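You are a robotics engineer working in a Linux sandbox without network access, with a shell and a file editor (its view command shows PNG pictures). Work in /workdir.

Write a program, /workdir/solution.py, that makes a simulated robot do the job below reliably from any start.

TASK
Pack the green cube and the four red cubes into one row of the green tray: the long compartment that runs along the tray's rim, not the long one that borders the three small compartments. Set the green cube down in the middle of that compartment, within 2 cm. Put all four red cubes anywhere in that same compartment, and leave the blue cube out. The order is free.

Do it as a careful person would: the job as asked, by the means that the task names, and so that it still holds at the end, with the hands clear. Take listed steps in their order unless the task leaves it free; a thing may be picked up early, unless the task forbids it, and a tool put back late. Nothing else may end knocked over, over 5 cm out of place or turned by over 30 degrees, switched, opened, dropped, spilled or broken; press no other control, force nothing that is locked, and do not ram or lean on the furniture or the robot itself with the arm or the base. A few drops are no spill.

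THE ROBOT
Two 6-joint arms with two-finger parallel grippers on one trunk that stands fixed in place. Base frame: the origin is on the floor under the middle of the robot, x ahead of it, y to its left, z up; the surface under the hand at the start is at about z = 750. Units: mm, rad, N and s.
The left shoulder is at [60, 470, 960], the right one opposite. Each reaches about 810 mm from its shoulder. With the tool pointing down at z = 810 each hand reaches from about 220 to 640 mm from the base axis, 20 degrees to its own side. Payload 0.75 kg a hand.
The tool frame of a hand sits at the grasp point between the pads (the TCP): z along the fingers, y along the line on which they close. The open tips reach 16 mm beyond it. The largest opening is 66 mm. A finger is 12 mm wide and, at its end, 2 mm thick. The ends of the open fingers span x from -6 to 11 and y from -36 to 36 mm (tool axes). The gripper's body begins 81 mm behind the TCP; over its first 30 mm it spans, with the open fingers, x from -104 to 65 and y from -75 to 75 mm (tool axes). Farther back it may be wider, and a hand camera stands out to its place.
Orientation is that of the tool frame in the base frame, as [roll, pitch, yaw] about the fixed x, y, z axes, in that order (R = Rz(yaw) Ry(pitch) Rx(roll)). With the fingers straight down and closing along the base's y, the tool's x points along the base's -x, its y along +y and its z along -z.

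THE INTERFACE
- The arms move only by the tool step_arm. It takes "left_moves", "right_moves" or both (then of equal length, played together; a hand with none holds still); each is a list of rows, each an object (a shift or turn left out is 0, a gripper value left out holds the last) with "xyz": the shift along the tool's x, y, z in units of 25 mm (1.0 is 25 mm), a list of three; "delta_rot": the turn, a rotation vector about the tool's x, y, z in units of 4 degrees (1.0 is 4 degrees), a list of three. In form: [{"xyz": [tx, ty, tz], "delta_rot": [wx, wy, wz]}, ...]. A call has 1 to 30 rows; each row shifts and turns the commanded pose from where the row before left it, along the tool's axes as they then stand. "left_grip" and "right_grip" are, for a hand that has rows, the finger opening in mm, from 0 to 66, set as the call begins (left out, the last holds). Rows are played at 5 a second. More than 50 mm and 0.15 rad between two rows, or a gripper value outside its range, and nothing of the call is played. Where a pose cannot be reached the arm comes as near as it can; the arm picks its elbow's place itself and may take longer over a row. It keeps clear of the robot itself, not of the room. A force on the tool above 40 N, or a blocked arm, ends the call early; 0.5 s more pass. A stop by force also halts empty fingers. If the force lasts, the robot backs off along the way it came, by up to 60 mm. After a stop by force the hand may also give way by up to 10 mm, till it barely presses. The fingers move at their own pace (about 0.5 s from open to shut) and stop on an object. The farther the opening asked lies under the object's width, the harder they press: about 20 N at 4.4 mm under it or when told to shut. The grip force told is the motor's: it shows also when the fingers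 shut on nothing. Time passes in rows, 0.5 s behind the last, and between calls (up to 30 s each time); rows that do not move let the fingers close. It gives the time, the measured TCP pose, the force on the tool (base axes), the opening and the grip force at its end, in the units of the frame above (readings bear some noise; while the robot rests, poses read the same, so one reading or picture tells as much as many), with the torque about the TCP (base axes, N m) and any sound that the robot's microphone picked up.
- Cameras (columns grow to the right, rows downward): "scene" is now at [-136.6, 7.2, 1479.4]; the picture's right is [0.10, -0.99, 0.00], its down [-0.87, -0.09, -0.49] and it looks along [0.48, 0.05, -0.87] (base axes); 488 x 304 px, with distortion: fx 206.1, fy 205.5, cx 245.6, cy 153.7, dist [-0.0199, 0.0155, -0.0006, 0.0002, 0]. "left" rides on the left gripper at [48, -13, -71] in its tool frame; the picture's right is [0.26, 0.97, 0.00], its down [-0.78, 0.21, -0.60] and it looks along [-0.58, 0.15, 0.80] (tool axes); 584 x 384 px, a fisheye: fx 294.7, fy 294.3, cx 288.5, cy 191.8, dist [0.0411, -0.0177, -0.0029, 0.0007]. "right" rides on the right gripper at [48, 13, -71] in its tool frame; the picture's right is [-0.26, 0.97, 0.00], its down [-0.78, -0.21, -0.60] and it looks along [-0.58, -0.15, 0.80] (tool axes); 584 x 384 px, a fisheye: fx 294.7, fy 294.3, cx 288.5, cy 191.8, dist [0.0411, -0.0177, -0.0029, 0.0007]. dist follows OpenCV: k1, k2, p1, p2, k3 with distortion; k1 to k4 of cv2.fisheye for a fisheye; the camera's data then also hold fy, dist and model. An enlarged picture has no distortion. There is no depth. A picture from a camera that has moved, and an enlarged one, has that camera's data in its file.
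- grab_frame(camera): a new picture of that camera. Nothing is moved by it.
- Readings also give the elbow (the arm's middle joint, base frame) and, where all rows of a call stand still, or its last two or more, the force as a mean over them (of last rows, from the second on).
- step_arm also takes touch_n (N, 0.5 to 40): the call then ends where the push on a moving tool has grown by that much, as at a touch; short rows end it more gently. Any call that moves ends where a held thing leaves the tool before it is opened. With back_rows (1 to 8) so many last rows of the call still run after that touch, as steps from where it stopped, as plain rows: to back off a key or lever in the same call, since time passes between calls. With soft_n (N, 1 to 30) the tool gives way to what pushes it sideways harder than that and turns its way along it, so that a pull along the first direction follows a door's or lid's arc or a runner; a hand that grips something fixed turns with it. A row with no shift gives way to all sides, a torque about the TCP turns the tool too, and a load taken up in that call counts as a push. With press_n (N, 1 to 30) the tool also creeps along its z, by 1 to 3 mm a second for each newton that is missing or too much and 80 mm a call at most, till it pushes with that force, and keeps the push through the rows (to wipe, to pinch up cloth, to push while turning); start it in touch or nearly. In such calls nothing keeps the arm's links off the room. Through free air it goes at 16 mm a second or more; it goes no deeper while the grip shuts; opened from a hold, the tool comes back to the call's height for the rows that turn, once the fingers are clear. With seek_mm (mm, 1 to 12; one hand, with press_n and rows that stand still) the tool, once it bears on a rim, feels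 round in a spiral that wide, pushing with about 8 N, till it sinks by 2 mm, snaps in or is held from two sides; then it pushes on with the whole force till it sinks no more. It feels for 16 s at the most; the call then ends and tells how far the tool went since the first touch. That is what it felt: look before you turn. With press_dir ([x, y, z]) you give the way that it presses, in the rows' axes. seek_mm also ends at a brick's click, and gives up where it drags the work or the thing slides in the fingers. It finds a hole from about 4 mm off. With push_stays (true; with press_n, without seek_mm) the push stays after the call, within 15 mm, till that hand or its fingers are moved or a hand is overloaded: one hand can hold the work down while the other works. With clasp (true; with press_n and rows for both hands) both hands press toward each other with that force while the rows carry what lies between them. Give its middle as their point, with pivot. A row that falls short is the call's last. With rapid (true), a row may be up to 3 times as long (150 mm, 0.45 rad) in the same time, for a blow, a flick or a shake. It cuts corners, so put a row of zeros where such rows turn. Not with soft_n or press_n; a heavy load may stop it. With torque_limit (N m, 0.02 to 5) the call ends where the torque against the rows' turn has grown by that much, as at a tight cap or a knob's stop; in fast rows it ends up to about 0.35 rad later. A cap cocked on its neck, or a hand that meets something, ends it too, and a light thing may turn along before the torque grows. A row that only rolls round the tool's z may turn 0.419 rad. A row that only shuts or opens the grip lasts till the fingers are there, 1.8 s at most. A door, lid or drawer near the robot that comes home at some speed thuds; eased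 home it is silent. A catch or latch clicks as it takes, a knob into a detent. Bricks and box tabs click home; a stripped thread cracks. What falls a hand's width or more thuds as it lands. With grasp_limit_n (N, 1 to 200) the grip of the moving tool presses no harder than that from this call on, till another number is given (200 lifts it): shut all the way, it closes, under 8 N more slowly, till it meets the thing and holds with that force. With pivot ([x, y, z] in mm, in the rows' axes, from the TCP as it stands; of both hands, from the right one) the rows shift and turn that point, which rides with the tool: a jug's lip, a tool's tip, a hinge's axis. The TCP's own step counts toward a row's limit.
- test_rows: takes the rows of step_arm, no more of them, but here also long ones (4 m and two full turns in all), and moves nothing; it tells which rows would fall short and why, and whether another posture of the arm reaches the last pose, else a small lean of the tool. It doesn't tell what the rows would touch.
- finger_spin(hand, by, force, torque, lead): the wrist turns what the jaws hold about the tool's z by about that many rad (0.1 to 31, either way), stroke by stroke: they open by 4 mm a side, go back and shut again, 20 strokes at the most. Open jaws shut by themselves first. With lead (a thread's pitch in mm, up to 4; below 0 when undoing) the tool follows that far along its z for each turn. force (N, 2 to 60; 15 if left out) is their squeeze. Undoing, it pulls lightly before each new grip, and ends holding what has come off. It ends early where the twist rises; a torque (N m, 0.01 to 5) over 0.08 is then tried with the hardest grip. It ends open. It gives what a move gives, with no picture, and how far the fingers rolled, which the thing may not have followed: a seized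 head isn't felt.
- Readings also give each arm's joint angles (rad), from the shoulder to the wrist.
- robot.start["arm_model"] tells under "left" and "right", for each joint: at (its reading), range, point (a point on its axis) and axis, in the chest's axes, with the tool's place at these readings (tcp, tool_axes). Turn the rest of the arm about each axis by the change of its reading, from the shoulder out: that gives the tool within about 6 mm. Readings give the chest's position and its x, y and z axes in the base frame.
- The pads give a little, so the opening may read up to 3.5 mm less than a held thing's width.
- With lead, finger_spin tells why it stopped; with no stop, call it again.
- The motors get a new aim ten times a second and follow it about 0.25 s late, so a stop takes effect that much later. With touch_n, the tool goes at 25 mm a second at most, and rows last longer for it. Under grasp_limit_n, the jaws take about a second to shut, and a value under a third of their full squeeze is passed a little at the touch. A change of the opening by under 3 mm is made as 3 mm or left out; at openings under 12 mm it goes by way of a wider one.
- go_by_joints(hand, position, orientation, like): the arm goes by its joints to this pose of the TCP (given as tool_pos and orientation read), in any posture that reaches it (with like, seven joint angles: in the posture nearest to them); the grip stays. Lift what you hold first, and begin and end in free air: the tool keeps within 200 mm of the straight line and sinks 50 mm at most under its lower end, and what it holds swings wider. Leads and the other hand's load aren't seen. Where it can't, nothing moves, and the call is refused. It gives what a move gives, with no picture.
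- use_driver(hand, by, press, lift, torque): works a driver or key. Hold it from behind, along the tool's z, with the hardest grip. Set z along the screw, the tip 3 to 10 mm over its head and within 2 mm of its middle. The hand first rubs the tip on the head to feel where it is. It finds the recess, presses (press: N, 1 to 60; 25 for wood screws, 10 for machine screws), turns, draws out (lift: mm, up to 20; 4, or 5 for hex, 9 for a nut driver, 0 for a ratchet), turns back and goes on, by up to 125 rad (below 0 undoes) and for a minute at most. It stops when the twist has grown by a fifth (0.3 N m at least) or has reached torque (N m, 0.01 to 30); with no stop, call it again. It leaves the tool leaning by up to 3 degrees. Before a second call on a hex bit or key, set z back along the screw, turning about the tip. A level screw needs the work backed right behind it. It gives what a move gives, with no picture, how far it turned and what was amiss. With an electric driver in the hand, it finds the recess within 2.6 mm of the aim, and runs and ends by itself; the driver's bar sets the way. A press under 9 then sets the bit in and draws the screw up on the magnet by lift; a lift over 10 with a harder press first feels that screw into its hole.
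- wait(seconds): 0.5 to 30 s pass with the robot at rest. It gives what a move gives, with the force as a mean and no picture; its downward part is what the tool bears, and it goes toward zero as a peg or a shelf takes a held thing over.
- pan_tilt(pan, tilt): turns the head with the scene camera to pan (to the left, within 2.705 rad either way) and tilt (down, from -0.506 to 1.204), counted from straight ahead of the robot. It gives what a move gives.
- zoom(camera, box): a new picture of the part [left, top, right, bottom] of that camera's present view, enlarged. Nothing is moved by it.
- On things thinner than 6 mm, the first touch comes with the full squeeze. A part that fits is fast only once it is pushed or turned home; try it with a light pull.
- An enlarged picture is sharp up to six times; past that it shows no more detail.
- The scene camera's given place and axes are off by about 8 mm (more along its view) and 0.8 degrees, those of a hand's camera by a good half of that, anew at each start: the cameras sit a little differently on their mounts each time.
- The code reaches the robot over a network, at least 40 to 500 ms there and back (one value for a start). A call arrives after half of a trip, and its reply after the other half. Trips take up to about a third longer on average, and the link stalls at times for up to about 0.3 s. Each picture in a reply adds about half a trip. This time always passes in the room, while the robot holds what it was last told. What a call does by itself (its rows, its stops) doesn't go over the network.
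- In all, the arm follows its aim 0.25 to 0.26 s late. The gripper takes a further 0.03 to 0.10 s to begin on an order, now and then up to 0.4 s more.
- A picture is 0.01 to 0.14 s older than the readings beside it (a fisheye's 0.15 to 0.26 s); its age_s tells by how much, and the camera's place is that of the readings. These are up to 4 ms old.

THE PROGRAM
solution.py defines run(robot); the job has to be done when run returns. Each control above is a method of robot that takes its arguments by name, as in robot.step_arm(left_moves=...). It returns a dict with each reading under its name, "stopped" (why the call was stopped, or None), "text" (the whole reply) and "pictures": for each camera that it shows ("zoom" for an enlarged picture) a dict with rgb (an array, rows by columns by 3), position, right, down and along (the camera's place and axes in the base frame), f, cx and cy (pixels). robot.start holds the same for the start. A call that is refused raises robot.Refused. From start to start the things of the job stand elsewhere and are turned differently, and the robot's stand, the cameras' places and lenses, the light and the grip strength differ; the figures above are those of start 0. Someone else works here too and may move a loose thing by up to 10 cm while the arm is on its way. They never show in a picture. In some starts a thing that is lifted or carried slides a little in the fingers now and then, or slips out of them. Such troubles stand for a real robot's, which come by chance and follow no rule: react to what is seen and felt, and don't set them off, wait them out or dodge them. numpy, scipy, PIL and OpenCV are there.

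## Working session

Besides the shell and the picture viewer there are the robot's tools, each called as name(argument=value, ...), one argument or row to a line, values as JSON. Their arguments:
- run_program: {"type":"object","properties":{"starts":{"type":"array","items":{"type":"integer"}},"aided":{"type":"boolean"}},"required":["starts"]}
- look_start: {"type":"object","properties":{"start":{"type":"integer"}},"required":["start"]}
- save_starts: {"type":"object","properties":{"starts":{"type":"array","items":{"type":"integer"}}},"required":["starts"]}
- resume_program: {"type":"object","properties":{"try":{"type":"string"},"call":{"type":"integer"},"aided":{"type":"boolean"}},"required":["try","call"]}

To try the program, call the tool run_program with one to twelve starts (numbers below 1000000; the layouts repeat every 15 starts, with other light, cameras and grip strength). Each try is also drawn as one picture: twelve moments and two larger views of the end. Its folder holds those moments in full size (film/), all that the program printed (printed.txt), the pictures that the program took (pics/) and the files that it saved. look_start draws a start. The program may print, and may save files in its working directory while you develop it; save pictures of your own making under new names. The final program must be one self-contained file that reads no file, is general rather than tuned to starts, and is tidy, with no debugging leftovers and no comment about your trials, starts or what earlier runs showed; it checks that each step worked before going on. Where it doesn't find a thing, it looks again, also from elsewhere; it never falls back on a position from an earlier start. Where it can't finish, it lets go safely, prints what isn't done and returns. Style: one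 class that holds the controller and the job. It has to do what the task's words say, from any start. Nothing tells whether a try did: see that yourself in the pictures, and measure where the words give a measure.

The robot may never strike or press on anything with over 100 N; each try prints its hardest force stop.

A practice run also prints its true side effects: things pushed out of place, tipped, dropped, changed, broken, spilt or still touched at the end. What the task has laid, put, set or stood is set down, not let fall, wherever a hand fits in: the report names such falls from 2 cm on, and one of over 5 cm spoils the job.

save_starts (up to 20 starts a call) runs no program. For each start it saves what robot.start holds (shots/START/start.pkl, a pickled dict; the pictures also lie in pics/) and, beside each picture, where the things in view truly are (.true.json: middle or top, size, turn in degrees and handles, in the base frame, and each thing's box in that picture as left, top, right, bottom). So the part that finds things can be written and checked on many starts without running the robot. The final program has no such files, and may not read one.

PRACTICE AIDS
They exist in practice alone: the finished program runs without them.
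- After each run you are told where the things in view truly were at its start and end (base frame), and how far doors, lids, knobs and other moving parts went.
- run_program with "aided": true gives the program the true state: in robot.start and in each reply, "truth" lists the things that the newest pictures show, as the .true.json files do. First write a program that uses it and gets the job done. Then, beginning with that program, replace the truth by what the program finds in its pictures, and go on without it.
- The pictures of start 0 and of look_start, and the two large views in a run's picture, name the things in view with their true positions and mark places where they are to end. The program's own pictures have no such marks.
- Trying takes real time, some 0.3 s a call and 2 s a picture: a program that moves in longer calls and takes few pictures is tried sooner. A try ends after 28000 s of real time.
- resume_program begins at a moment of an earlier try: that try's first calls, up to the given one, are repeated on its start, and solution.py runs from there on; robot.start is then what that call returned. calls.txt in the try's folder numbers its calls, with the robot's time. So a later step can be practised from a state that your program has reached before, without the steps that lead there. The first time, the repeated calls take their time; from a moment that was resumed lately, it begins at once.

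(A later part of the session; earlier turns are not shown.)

```bash
cd /workdir/dev && ls && cat build.sh && wc -l core.py job.py && cat core.py
```

```text
build.sh
core.py
core_v3.py
core_v4.py
fault_doubt.py
fault_drop.py
fault_far.py
fault_first.py
fault_misc.py
fault_move.py
fit_finger.py
fit_kin.py
fit_tray.py
harness.py
job.py
job_v3.py
job_v4.py
lib0.py
mont.py
prog.py
showlog.py
sub.py
t_cover.py
t_desc.py
t_dist.py
t_fing.py
t_graze.py
t_look.py
t_mosaic.py
t_pic.py
t_plan.py
t_plate.py
t_refit.py
t_replay.py
t_share.py
t_show.py
t_slide.py
t_stats.py
t_survey.py
t_survey2.py
t_wall.py
trayfit.pkl
#!/bin/bash
# ./build.sh            harness
# ./build.sh final      clean
# ./build.sh FILE 'A=1' harness with injected faults
cd /workdir/dev
cat core.py job.py > prog.py
if [ "$1" = final ]; then cp prog.py ../solution.py
else cat prog.py harness.py > ../solution.py
  if [ -n "$1" ]; then echo "$2" >> ../solution.py; cat "$1" >> ../solution.py; fi
fi
python3 -m py_compile ../solution.py && rm -rf ../__pycache__
  585 core.py
  633 job.py
 1218 total
"""Packs the green cube and the four red cubes into the tray's long outer compartment.

The head camera maps the tray and the cubes. Before each grasp and each release, the hand's
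camera fits the edges of that map to its picture, which tells where the hand truly is.
A cube that no single hand can bring to its place is first set down where the other hand,
or another grasp, takes it over. Lengths are in mm, angles in rad, poses are 4 x 4 matrices.
"""
import contextlib
import functools
import itertools
from types import SimpleNamespace as Record

import cv2
import numpy as np
from scipy import linalg, ndimage
from scipy.spatial.transform import Rotation

DEGREE = np.pi / 180

# The table and the things on it. The tray's x runs along its long compartments.
TABLE = 750.0
HALF = 15.0
COUNTS = {"green": 1, "red": 4, "blue": 1}
TRAY_FLOOR = 4.0
ROW_Y, ROW_GAP = 76.5, 6.0
RED_SLOTS, GREEN_TOLERANCE = (-103.0, -51.0, 51.0, 103.0), 13.0
TRAY_WALLS = np.array([  # middle x, y and half length, half width, half height
    [0, 115.5, 150, 4.5, 17.5], [0, -115.5, 150, 4.5, 17.5],
    [145.5, 0, 4.5, 120, 17.5], [-145.5, 0, 4.5, 120, 17.5],
    [0, 42.5, 142, 2, 16.5], [0, -35, 142, 2, 16.5],
    [47, -73, 2, 38, 16.5], [-47, -73, 2, 38, 16.5]])

# The robot's build and its ways of moving.
SIDES = {"left": 1, "right": -1}
SHOULDER, LINK_LENGTH, HAND_LENGTH = (60.0, 470.0, 960.0), 303.0, 200.0
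PLATE_MIDDLE, PLATE_HALF = (0.0, 0.0, 790.0), (182.0, 620.0, 45.0)
OPEN, FINGER_TIP = 66.0, 16.0
ROW_LENGTH, ROW_TURN, LEG_ROWS = 28.0, 0.11, 6
STILL = {"xyz": [0.0, 0.0, 0.0]}
HIGH, CARRY, LOW = 95.0, 68.0, 40.0
PARK_POSITION = (300.0, 520.0, 970.0)
HOLD_POSITIONS = {"left": (290.0, 520.0, 850.0), "right": (290.0, -280.0, 850.0)}
NEAR_AREA, WIDE_AREA = ((170, 800), (-450, 620)), ((150, 850), (-800, 800))
HEAD_TILT = 0.9
HEAD_SEARCH = ((0.12, NEAR_AREA, 2), (-0.15, WIDE_AREA, 3), (0.35, WIDE_AREA, 3))  # pan, area, tiles a side
OVERLOOK_HEIGHT = 910.0
SEARCH_POINTS = [np.array([x, y, TABLE]) for y in (350.0, 100.0, -200.0) for x in (280.0, 520.0)]

# Grasps and moves. A way of grasping or releasing lists the hand's twists against the cube, its grips
# (the finger opening and how much higher than usual the hand stays) and the opening to spare.
GRASP_DEPTH, LEAST_WIDTH = 10.0, 25.0
LEANS, FAR_LEAN, BANKS = np.radians([0, 12, 24, 35]), 48 * DEGREE, np.radians([0, 10, -10])
SQUARE, ANY_TWIST = np.arange(0, 360, 90) * DEGREE, np.arange(0, 360, 15) * DEGREE
GRIPS = [(OPEN, 0), (56, 0), (48, 0), (43, 0), (38, 0), (56, 7), (48, 7), (43, 7)]
GRASP = Record(twists=SQUARE, grips=GRIPS, spare=7)
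SKEW_GRASP = Record(twists=ANY_TWIST, grips=GRIPS, spare=7)
ROW_RELEASE = Record(twists=SQUARE, grips=[(38, 0), (34, 0)], spare=-5)
RELAY_RELEASE = Record(twists=SQUARE, grips=[(56, 0)], spare=0)
RELAY_GRASP = Record(twists=SQUARE, grips=[(OPEN, 0)], spare=0)
STRAYS = (0, -3, 3, -7, 7, -14, 14, -22, 22)
RELAY_MIDDLE, RELAY_COST, WAITING_COST = (340.0, 0.0, TABLE), 6.0, 40.0
MOST_MOVES, MOST_SETBACKS = 40, 6

# How far things may be from where they are read. The arm's errors: six joints, the map's turn
# and shift, the tool's shift and turn, and a shift and turn that change from pose to pose.
ERROR_SPREAD = np.repeat([0.03, 0.055, 0.02, 10.0, 2.0, 0.008, 2.5, 0.012], 3)
MAP_SHIFT = slice(9, 12)
HEAD_SPREAD = np.diag(np.repeat([8.0, 0.014], 3) ** 2)
MOUNT_SPREAD = np.diag(np.repeat([5.5, 0.008], 3) ** 2)
LOAD_SPREAD = np.diag(np.array([4.0, 0.7, 4.0, 0.04, 0.12, 0.02]) ** 2)
RIGID = np.repeat([0.01, 1e-5], 3)
FIXED = np.diag(RIGID ** 2)

# Kinds of edge in a picture. A faint one is the contour of a face so aslant that it may mirror the ground.
CONTOUR, FAINT, CREASE, RIDGE = range(4)


# ---------------------------------------------------------------------------- geometry

def turn(vector):
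    return cv2.Rodrigues(np.asarray(vector, float))[0]


def turn_vector(matrix):
    return Rotation.from_matrix(matrix).as_rotvec()


def make_pose(position, rotation=np.eye(3)):
    pose = np.eye(4)
    pose[:3, :3], pose[:3, 3] = rotation, position
    return pose


def upright(x, y, z, yaw):
    return make_pose((x, y, z), turn((0, 0, yaw)))


def raised(pose, height):
    return make_pose((0, 0, height)) @ pose


def transform(pose, points):
    return points @ pose[:3, :3].T + pose[:3, 3]


def to_local(pose, points):
    return (points - pose[:3, 3]) @ pose[:3, :3]


def nudge(pose, change, pivot):
    """The pose shifted by change[:3] and turned by change[3:] about the pivot."""
    rotation = turn(change[3:])
    return make_pose(pivot + change[:3] - rotation @ pivot, rotation) @ pose


def distance(first, second, scale):
    """How unlike two poses are; a shift by the scale counts as much as a turn of some 40 degrees."""
    return np.linalg.norm(first[:3, 3] - second[:3, 3]) / scale + np.linalg.norm(first[:3, :3] - second[:3, :3])


def heading(pose):
    """The yaw of a pose whose y axis lies about level."""
    return np.arctan2(-pose[0, 1], pose[1, 1])


def levelled(pose):
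    """A cube's pose with its axes renamed, so that y is the most level one and z the most upright."""
    level, _, steep = np.argsort(np.abs(pose[2, :3]))
    y, z = pose[:3, level], pose[:3, steep] * np.sign(pose[2, steep])
    return make_pose(pose[:3, 3], np.column_stack([np.cross(y, z), y, z]))


def wrap(angle):
    return (angle + np.pi) % (2 * np.pi) - np.pi


def tool_rotation(yaw, lean=0.0, bank=0.0):
    """Fingers down, the camera looking toward yaw, the tips leaning that way and banking to the left."""
    return turn((0, 0, yaw)) @ turn((bank, 0, 0)) @ np.diag([-1.0, 1.0, -1.0]) @ turn((0, -lean, 0))


def without(things, *left_out):
    return [thing for thing in things if all(thing is not other for other in left_out)]


def boxes_of(things):
    """The things' solid parts, as poses and half sizes."""
    boxes = []
    for thing in things:
        if thing.kind == "tray":
            boxes += [(thing.pose @ make_pose((x, y, h)), (a, b, h)) for x, y, a, b, h in TRAY_WALLS]
        elif thing.kind == "plate":
            boxes.append((thing.pose, PLATE_HALF))
        else:
            boxes.append((thing.pose, (HALF,) * 3))
    return (np.array([pose for pose, _ in boxes]).reshape(-1, 4, 4),
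            np.array([half for _, half in boxes]).reshape(-1, 1, 3))


def clearance(points, boxes):
    """The least distance from the points to the boxes; below zero inside one."""
    poses, halves = boxes
    excess = np.abs((points - poses[:, None, :3, 3]) @ poses[:, :3, :3]) - halves
    return (np.linalg.norm(np.maximum(excess, 0), axis=2) + np.minimum(excess.max(2), 0)).min(initial=np.inf)


def rays_hit(eye, points, boxes, grow=0.0, length=1.0):
    """Which rays from the eye meet a box, up to a multiple of the way to their point."""
    poses, halves = boxes
    start = (eye - poses[:, None, :3, 3]) @ poses[:, :3, :3]
    way = (points - eye) @ poses[:, :3, :3] + 1e-9
    low, high = (-halves - grow - start) / way, (halves + grow - start) / way
    enter, leave = np.minimum(low, high).max(2), np.maximum(low, high).min(2)
    return ((enter < leave) & (leave > 0) & (enter < length)).any(0)


@functools.lru_cache(maxsize=None)
def finger_points(opening):
    """Points on the two wedge-shaped fingers, in the tool frame."""
    points = []
    for back, side in itertools.product((0, 4, 8, 12, 16, 20, 25, 32, 45, 65, 85), (-1, 1)):
        front = 5 + 0.2 * back + (8 if back > 30 else 0)
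        for x, y in itertools.product(np.linspace(-5 - 0.36 * back, front, 4), (0.1 * back, 2 + 0.46 * back)):
            points.append((x, side * (opening / 2 + y), FINGER_TIP - back))
    return np.array(points)


HAND_BODY = np.array(
    [(x, y, -81) for x in (-104, 65) for y in range(-75, 76, 10)]
    + [(x, y, -81) for x in range(-90, 60, 15) for y in (-75, 75)]
    + list(itertools.product((-104, 65), (-75, 0, 75), (-111,)))
    + list(itertools.product((40, 58), (-24, -8, 8, 24), (-66,))), float)
CUBE_CORNERS = HALF * np.array(list(itertools.product((-1, 1), repeat=3)))
CUBE_SIDES = HALF * np.array([(x, y, 0) for x in np.linspace(-1, 1, 5) for y in np.linspace(-1, 1, 5)])


# ---------------------------------------------------------------------------- pictures

def make_view(picture):
    left, _, right = np.linalg.svd(np.array([picture[key] for key in ("right", "down", "along")]).T)
    return Record(rgb=picture["rgb"], pose=make_pose(picture["position"], left @ right),
                  focal=np.array([picture["f"], picture.get("fy", picture["f"])]),
                  centre=np.array([picture["cx"], picture["cy"]]),
                  model=picture.get("model"), dist=picture.get("dist"))


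def project(view, points, pose=None):
    x, y, z = to_local(view.pose if pose is None else pose, points).T
    if view.model == "fisheye":
        radius = np.hypot(x, y) + 1e-9
        angle = np.minimum(np.arctan2(radius, z), 1.7)
        scale = angle * np.polyval([*view.dist[3::-1], 1], angle ** 2) / radius
    else:
        scale = 1 / np.maximum(z, 1.0)
    return np.column_stack([x * scale, y * scale]) * view.focal + view.centre


def sample(image, pixels, outside=0.0):
    pixels = pixels.astype(np.float32)
    return cv2.remap(image, pixels[..., 0], pixels[..., 1], cv2.INTER_LINEAR,
                     borderMode=cv2.BORDER_CONSTANT, borderValue=outside)


def top_view(views, area):
    """Views from one place, merged as seen straight down: 1 px is 1 mm at the cubes' tops."""
    (near, far), (right, left) = area
    eye, level = views[0].pose[:3, 3], TABLE + 2 * HALF
    x, y = np.meshgrid(np.arange(far, near, -1.0), np.arange(left, right, -1.0), indexing="ij")
    points = np.column_stack([x.ravel(), y.ravel(), np.full(x.size, level)])
    total, weights = np.zeros(x.shape + (3,), np.float32), np.full(x.shape, 1e-6, np.float32)
    for view in views:
        pixels = project(view, points).reshape(x.shape + (2,))
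        inset = np.minimum(pixels, np.array(view.rgb.shape[1::-1]) - 1 - pixels).min(2)
        weight = np.clip(inset, 0, 20).astype(np.float32)
        total += sample(view.rgb, pixels) * weight[..., None]
        weights += weight
    down = make_pose(eye, [[0, -1, 0], [-1, 0, 0], [0, 0, -1]])
    return read_colours(Record(rgb=total / weights[..., None], pose=down, model=None,
                               focal=np.full(2, eye[2] - level),
                               centre=np.array([left - eye[1], far - eye[0]])))


def ramp(values, low, high):
    return np.clip((values - low) / (high - low), 0, 1).astype(np.float32)


def read_colours(view):
    """Adds, for each kind of thing, where its colour shows and a signal that falls at its edge."""
    image = cv2.GaussianBlur(view.rgb.astype(np.float32), (0, 0), 0.8)
    pixels = image[::3, ::3].reshape(-1, 3)
    pale = pixels[(pixels[:, 1] > 70) & (np.abs(pixels[:, 0] - pixels[:, 1]) < 0.12 * pixels[:, 1])]
    white = np.median(pale, axis=0) if len(pale) > 200 else np.full(3, 170.0)
    red, green, blue = cv2.split((image / [white[0], white[1], white[1]]).astype(np.float32))
    brightest = np.maximum(np.maximum(red, green), blue)
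    chroma = cv2.GaussianBlur(brightest - np.minimum(np.minimum(red, green), blue), (0, 0), 1.0)
    dark = ((brightest < 0.4) & (chroma < 0.03 + 0.2 * brightest)).astype(np.uint8)
    view.masked = cv2.morphologyEx(dark, cv2.MORPH_OPEN, np.ones((7, 7), np.uint8)).astype(np.float32)
    scale = brightest + 0.15
    view.shows = {
        "red": ramp((red - green - np.maximum(green - blue, 0)) / scale, 0.08, 0.2),
        "green": np.maximum(
            ramp(np.minimum(blue - red, 1.5 * (green - blue)) / scale, 0.07, 0.17),
            ramp(np.minimum(green - red, 3 * (blue - red)), 0.06, 0.16) * ramp(green, 0.95, 1.1)
            * ramp(green - blue, 0, 0.04)),
        "blue": ramp(np.minimum(blue - red, 2 * (blue - green)) / scale, 0.14, 0.26),
        "tray": ramp(np.minimum(green - red, 1.5 * (green - blue)) / scale, 0.06, 0.14),
        "fingers": ramp(-green, -0.42, -0.28)}
    view.signal = {"red": red - green, "green": green + blue - 2 * red, "blue": blue - red,
                   "tray": green - red, "fingers": -green}
    view.shade = np.log(red + green + blue + 0.15)
    view.bare = (green > 0.5) & (np.abs(red - green) < 0.1) & (blue < green + 0.1)
    return view


def paint(view, corners, grow):
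    """The pixels that the hull of these points covers, grown by some pixels."""
    area = np.zeros(view.masked.shape, np.uint8)
    hull = cv2.convexHull(np.round(project(view, corners)).astype(np.int32))
    cv2.fillConvexPoly(area, hull, 1)
    return cv2.dilate(area, np.ones((2 * grow + 1,) * 2, np.uint8)) > 0


# ---------------------------------------------------------------------------- edge models
# Each gives points, their tangents, their outward directions and their kinds of edge.

def cube_edges(eye):
    rows = []
    for axis, first, second in itertools.product(range(3), (-1, 1), (-1, 1)):
        along, a, b = np.roll(np.eye(3), -axis, axis=0) * [[1], [first], [second]]
        lesser, greater = sorted((eye @ face - HALF) / np.linalg.norm(eye) for face in (a, b))
        if greater > 0:
            kind = CREASE if lesser > 0 else CONTOUR if greater > 0.3 else FAINT
            rows += [((a + b) * (HALF - 0.3) + along * step, along, a + b, kind) for step in np.linspace(-12, 12, 7)]
    return rows


def tray_loop(length, width, radius, height):
    points, outward = [], []
    for quarter in range(4):
        rotation = turn((0, 0, quarter * np.pi / 2))
        a, b = (width, length) if quarter % 2 else (length, width)
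        for y in np.linspace(radius - b, b - radius, 28):
            points.append(rotation @ (a, y, height))
            outward.append(rotation[:, 0])
        for angle in np.pi / 8 * np.arange(1, 4):
            normal = np.array([np.cos(angle), np.sin(angle), 0])
            points.append(rotation @ (np.array([a - radius, b - radius, height]) + radius * normal))
            outward.append(rotation @ normal)
    return np.array(points), np.array(outward)
< truncated lines 367-392 >
...nspace(2, 24, 14), (1, side, 0))):
            rows += [(np.add(start, np.multiply(along, step)), along, outward, CONTOUR) for step in steps]
    return rows


def visible_edges(view, camera, things, poses, pivot):
    """The things' edge points in the picture, and how they shift as camera and things move."""
    eye, parts = camera[:3, 3], []
    placed = [Record(kind=thing.kind, pose=pose) for thing, pose in zip(things, poses)]
    for index, thing in enumerate(placed):
        model = {"tray": tray_edges, "fingers": finger_edges}.get(thing.kind, cube_edges)
        points, along, outward, kinds = map(np.array, zip(*model(to_local(thing.pose, eye))))
        points = transform(thing.pose, points)
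        others = without(placed, thing)
        twins = [other for other in others if other.kind == thing.kind]
        kinds[rays_hit(eye, points, boxes_of(twins), 1.5, np.inf)] = CREASE
        keep = ~rays_hit(eye, points, boxes_of(others), 0.7, 0.985)
        parts.append([array[keep] for array in (points, along @ thing.pose[:3, :3].T, outward @ thing.pose[:3, :3].T,
                                                kinds, np.full(len(points), index))])
    points, along, outward, kinds, owners = map(np.concatenate, zip(*parts))
    pixels = project(view, points, camera)
    slope = np.stack([project(view, points + 0.1 * axis, camera) - pixels for axis in np.eye(3)], 2) / 0.1
    normals = np.einsum("nij,nj->ni", slope, along)[:, ::-1] * (1, -1)
    normals /= np.linalg.norm(normals, axis=1, keepdims=True) + 1e-9
    normals[np.einsum("ni,nij,nj->n", normals, slope, outward) < 0] *= -1

    def shift_about(centres):
        return np.concatenate([slope, np.cross((points - centres)[:, None], slope)], 2)

    return Record(pixels=pixels, normals=normals, kinds=kinds, owners=owners,
                  colours=np.array([thing.kind for thing in things])[owners],
                  by_camera=-shift_about(pivot), by_thing=shift_about(np.array(poses)[owners, :3, 3]))


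def measure_edges(view, edges, radius):
    """How far along its normal each edge lies in the picture, which were found, which are in sight."""
    steps, gap = np.arange(-radius - 4, radius + 4.1, 0.5), 7
    lines = edges.pixels[:, None] + edges.normals[:, None] * steps[:, None]
    masked = sample(view.masked, lines, 1.0) > 0.3
    masked[edges.colours == "fingers"] = False
    response = np.zeros(masked.shape)
    for colour in set(edges.colours):
        rows = (edges.colours == colour) & (edges.kinds <= FAINT)
        if rows.any():
            shows = sample(view.shows[colour], lines[rows])
            fall = -ndimage.gaussian_filter1d(sample(view.signal[colour], lines[rows]), 2, order=1)
            response[rows] = fall / 0.004 * (np.roll(shows, gap, 1) - np.roll(shows, -gap, 1) > 0.3)
    if radius <= 6:
        shade = sample(view.shade, lines)
        ridges, creases = edges.kinds == RIDGE, edges.kinds == CREASE
        response[ridges] = -ndimage.gaussian_filter1d(shade[ridges], 2.5, order=2) / 0.002
        if radius <= 3:
            response[creases] = np.abs(ndimage.gaussian_filter1d(shade[creases], 2, order=1)) / 0.008
    usable = ~(np.roll(masked, gap, 1) | np.roll(masked, -gap, 1)) & (np.abs(steps) <= radius)
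    peaks = (response >= np.roll(response, 1, 1)) & (response >= np.roll(response, -1, 1)) & (response > 1)
    score = np.sqrt(np.maximum(response, 0)) * peaks * usable * (1 - 0.6 * (steps / radius) ** 2)
    rows, best = np.arange(len(score)), np.clip(score.argmax(1), 1, len(steps) - 2)
    before, at, after = (response[rows, best + k] for k in (-1, 0, 1))
    offsets = steps[best] + 0.25 * np.clip((after - before) / (2 * at - before - after + 1e-9), -1, 1)
    return offsets, score[rows, best] > 0, usable[:, len(steps) // 2]


def fit(view, things, spread, pivot, radii, start=np.zeros(6)):
    """Moves the camera (covariance: spread) and the things (each within its slack) onto the picture's edges."""
    prior = linalg.block_diag(np.linalg.inv(spread), *[np.diag(thing.slack ** -2.0) for thing in things])
    change = np.concatenate([start, np.zeros(6 * len(things))])

    def posed():
        return [nudge(thing.pose, own, thing.pose[:3, 3]) for thing, own in zip(things, change[6:].reshape(-1, 6))]

    for radius in radii:
        edges = visible_edges(view, nudge(view.pose, change[:6], pivot), things, posed(), pivot)
        offsets, found, in_sight = measure_edges(view, edges, radius)
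        jacobian = np.zeros((len(offsets), 1 + len(things), 6))
        jacobian[:, 0] = np.einsum("ni,nij->nj", edges.normals, edges.by_camera)
        jacobian[np.arange(len(offsets)), 1 + edges.owners] = np.einsum("ni,nij->nj", edges.normals, edges.by_thing)
        jacobian = jacobian.reshape(len(offsets), -1)
        trust = found * np.where(edges.kinds == CREASE, 0.4, 1.0) / (0.8 + 0.15 * radius) ** 2
        misfit = offsets
        for _ in range(5):
            weights = trust / (1 + (misfit / (0.6 * radius)) ** 2) ** 2
            information = jacobian.T @ (weights[:, None] * jacobian) + prior
            step = np.linalg.solve(information, jacobian.T @ (weights * offsets) - prior @ change)
            misfit = offsets - jacobian @ step
        change = change + step
    matched = found & in_sight & (np.abs(misfit) < 1.6)
    distinct = in_sight & (edges.kinds != CREASE) & (matched | (edges.kinds != FAINT))
    seen = np.bincount(edges.owners[distinct], minlength=len(things))
    hits = np.bincount(edges.owners[distinct & matched], minlength=len(things))
    return Record(camera=change[:6], spread=np.linalg.inv(information)[:6, :6], poses=posed(), seen=seen,
                  share=hits / np.maximum(seen, 1), ridges=int((matched & (edges.kinds == RIDGE)).sum()),
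                  score=matched.sum() - 0.5 * (distinct & ~matched).sum() - 0.5 * change @ prior @ change)


def likely_cameras(view, things, spread, pivot):
    """A few camera changes within the spread at which the things' colours end at their contours."""
    edges = visible_edges(view, view.pose, things, [thing.pose for thing in things], pivot)
    size = np.array(view.masked.shape[::-1])
    rows = np.flatnonzero((edges.kinds <= FAINT) & (np.abs(edges.pixels - size / 2) < size / 2 + 50).all(1))
    if len(rows) < 10:
        return [np.zeros(6)]
    rows = rows[::1 + len(rows) // 200]
    root = np.linalg.cholesky(spread)
    _, pixels_per_sigma, ways = np.linalg.svd((edges.by_camera[rows] @ root).reshape(-1, 6), full_matrices=False)
    counts = np.minimum(np.round(3 * pixels_per_sigma[:3] / np.sqrt(len(rows)) / 6), (22, 22, 5)).astype(int)
    sigmas = np.array(list(itertools.product(*[np.arange(-n, n + 1) * 3 / max(n, 1) for n in counts])))
    sigmas = sigmas[np.linalg.norm(sigmas, axis=1) <= 3.2]
    changes = sigmas @ ways[:3] @ root.T
    scores = -1.0 * (sigmas ** 2).sum(1)
    for colour in set(edges.colours[rows]):
        own = rows[edges.colours[rows] == colour]
        shows = cv2.GaussianBlur(view.shows[colour], (0, 0), 2.5)
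        if colour != "fingers":
            shows[view.masked > 0] = np.nan
        pixels = edges.pixels[own] + np.einsum("nij,kj->kni", edges.by_camera[own], changes)
        inside, outside = (sample(shows, pixels + reach * edges.normals[own], np.nan) for reach in (-5, 5))
        scores += np.nansum(inside - outside - 0.25, axis=1)
    starts = []
    while len(starts) < 3 and np.isfinite(scores).any():
        starts.append(changes[scores.argmax()])
        shifts = np.einsum("nij,kj->kni", edges.by_camera[rows[::8]], changes - starts[-1])
        scores[np.linalg.norm(shifts, axis=2).mean(1) < 20] = -np.inf
    return starts


def locate(view, things, spread, pivot):
    """The best fit of camera and things, searched over the camera's whole spread."""
    return max((fit(view, things, spread, pivot, (16, 12, 8, 6, 4, 3, 3), start)
                for start in likely_cameras(view, things, spread, pivot)), key=lambda result: result.score)


def on_table(kind, pose, shift, twist):
    """A thing that may lie this far off its pose, but only by sliding and turning on its support."""
    return Record(kind=kind, pose=pose, slack=np.array([shift, shift, 0.2, 0.002, 0.002, twist]))


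# ---------------------------------------------------------------------------- finding things

def top_point(view, pixel):
    """The x and y of a top view's pixel."""
    return view.pose[:2, 3] - (np.asarray(pixel) - view.centre)[::-1]


def outline_kernel(size, half_sizes, yaw, sweep=(0, 0)):
    """A rectangle as a top view shows it, swept along a vector in x and y."""
    corners = np.array(list(itertools.product((-1, 1), repeat=2))) * half_sizes @ turn((0, 0, yaw))[:2, :2].T
    pixels = size // 2 - np.vstack([corners, corners + sweep])[:, ::-1]
    kernel = np.zeros((size, size), np.uint8)
    cv2.fillConvexPoly(kernel, cv2.convexHull(np.round(pixels * 16).astype(np.int32)), 255, cv2.LINE_AA, 4)
    return kernel.astype(np.float32) / 255


def mean_under(image, kernel):
    return cv2.filter2D(image, -1, kernel / max(kernel.sum(), 1), borderType=cv2.BORDER_CONSTANT)


def find_tray(view, spread):
    """The fit of the tray to a top view, or None. The dividers tell which way round it lies."""
    green = np.where(view.masked > 0, 0.4, view.shows["tray"]).astype(np.float32)
    small = cv2.resize(green, None, fx=0.25, fy=0.25, interpolation=cv2.INTER_AREA)
    guesses = []
    for yaw in np.arange(0, 180, 4) * DEGREE:
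        inner, outer = outline_kernel(111, (37, 30), yaw), outline_kernel(111, (42, 35), yaw)
        _, score, _, pixel = cv2.minMaxLoc(mean_under(small, inner) - 0.7 * mean_under(small, outer - inner))
        guesses.append((score, yaw, *top_point(view, np.multiply(pixel, 4) + 1.5)))
    _, yaw, x, y = max(guesses)
    fits = [fit(view, [on_table("tray", upright(x, y, TABLE, yaw + flip), 30, 0.2)], spread, view.pose[:3, 3],
                (20, 14, 10, 6, 4, 3, 3)) for flip in (0, np.pi)]
    worse, best = sorted(fits, key=lambda result: result.ridges)
    sure = best.seen[0] > 50 and best.share[0] > 0.6 and best.ridges > worse.ridges + 10
    return best if sure else None


def support(tray, x, y):
    """The height of what a cube at x, y stands on."""
    local = to_local(tray.pose, np.array([x, y, TABLE]))
    return TABLE + (TRAY_FLOOR if abs(local[0]) < 145 and abs(local[1]) < 115 else 0)


def cube_guesses(view, colour, tray, known):
    """New places in a top view with this colour, an even square top and a cube's sides, best first."""
    shows, eye = view.shows[colour].copy(), view.pose[:3, 3]
    for cube in known:
        shows[paint(view, transform(cube.pose, CUBE_CORNERS), 3)] = 0
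    slopes = [np.hypot(cv2.Sobel(image, -1, 1, 0), cv2.Sobel(image, -1, 0, 1)) / 8
              for image in (view.shade, view.signal[colour])]
    edge = ramp(np.maximum(*slopes), 0.015, 0.06)
    labels, _ = ndimage.label(cv2.morphologyEx((shows > 0.5).astype(np.uint8), cv2.MORPH_CLOSE, np.ones((5, 5))))
    guesses = []
    for label, (rows, columns) in enumerate(ndimage.find_objects(labels), 1):
        if not 350 < (labels[rows, columns] == label).sum() < 3000 * COUNTS[colour]:
            continue
        corner = np.maximum([columns.start - 10, rows.start - 10], 0)
        crop = np.s_[corner[1]:rows.stop + 10, corner[0]:columns.stop + 10]
        middle = top_point(view, ((columns.start + columns.stop) / 2, (rows.start + rows.stop) / 2))
        sweep = (eye[:2] - middle) * 2 * HALF / (eye[2] - TABLE)
        yaws, scores, wholes = np.arange(0, 90, 5) * DEGREE, [], []
        for yaw in yaws:
            core, inner, outer = (outline_kernel(131, (half, half), yaw) for half in (10, 13, 15.5))
            whole, around = (outline_kernel(131, (half, half), yaw, sweep) for half in (15.5, 19))
            top = mean_under(shows[crop], inner)
            scores.append(np.where(top > 0.7, top, -9) + 0.5 * mean_under(shows[crop], whole - outer)
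                          - 0.4 * mean_under(shows[crop], around - whole)
                          + mean_under(edge[crop], outer - inner) - 1.2 * mean_under(edge[crop], core))
            wholes.append(whole)
        scores = np.array(scores)
        best, unexplained = scores.max(0), np.pad(shows[crop], 65)
        grid = np.mgrid[:best.shape[0], :best.shape[1]]
        while best.max() > 1.1:
            row, column = np.unravel_index(best.argmax(), best.shape)
            which, window = scores[:, row, column].argmax(), unexplained[row:row + 131, column:column + 131]
            new = (window * wholes[which]).sum() > 170
            if new:
                x, y = top_point(view, corner + (column, row))
                floor = support(tray, x, y)
                x, y = eye[:2] + ((x, y) - eye[:2]) * (eye[2] - floor - 2 * HALF) / view.focal[0]
                guesses.append((best[row, column], upright(x, y, floor + HALF, yaws[which])))
                window *= 1 - cv2.dilate(wholes[which], np.ones((5, 5)))
            best[np.hypot(grid[0] - row, grid[1] - column) < (27 if new else 8)] = 0
    return [pose for _, pose in sorted(guesses, key=lambda guess: -guess[0])]


def find_cubes(view, tray, missing, known):
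    """Up to so many more cubes of each colour in a top view, apart from the known ones."""
    cubes = [on_table(colour, pose, 3, 0.12) for colour, count in missing.items() if count
             for pose in cube_guesses(view, colour, tray, known)[:count]]
    result = fit(view, [tray] + cubes, FIXED, view.pose[:3, 3], (4, 3, 3))
    return [on_table(cube.kind, pose, 2.0, 0.08) for cube, pose in zip(cubes, result.poses[1:])]


def find_perched(views, cube, others):
    """The pose of a cube that two views disagree on, or None: it may lie askew or on top of something."""
    sight = views[0].pose[:3, 3] - cube.pose[:3, 3]
    others = [Record(kind=other.kind, pose=other.pose, slack=RIGID) for other in others
              if other.kind == "tray" or np.linalg.norm(other.pose[:3, 3] - cube.pose[:3, 3]) < 90]

    def refine(pose, radii):
        loose = Record(kind=cube.kind, pose=pose, slack=np.repeat([4.0, 0.25], 3))
        for radius in radii:
            results = []
            for view in views:
                results.append(fit(view, [loose] + others, FIXED, view.pose[:3, 3], [radius]))
                loose.pose = results[-1].poses[0]
        return Record(pose=loose.pose, score=sum(result.score for result in results),
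                      share=min(result.share[0] for result in results))

    starts = [make_pose(cube.pose[:3, 3] + sight * height / sight[2], turn((0, 0, yaw)) @ turn((tilt, 0, 0)))
              for height in (0, 16, 30) for yaw in np.arange(0, 180, 30) * DEGREE for tilt in np.radians([0, 30, 60])]
    rough = sorted((refine(start, (10, 6, 3)) for start in starts), key=lambda guess: -guess.score)
    best = max((refine(guess.pose, (6, 4, 3, 3, 3)) for guess in rough[:8]), key=lambda guess: guess.score)
    return levelled(best.pose) if best.share > 0.6 else None
```

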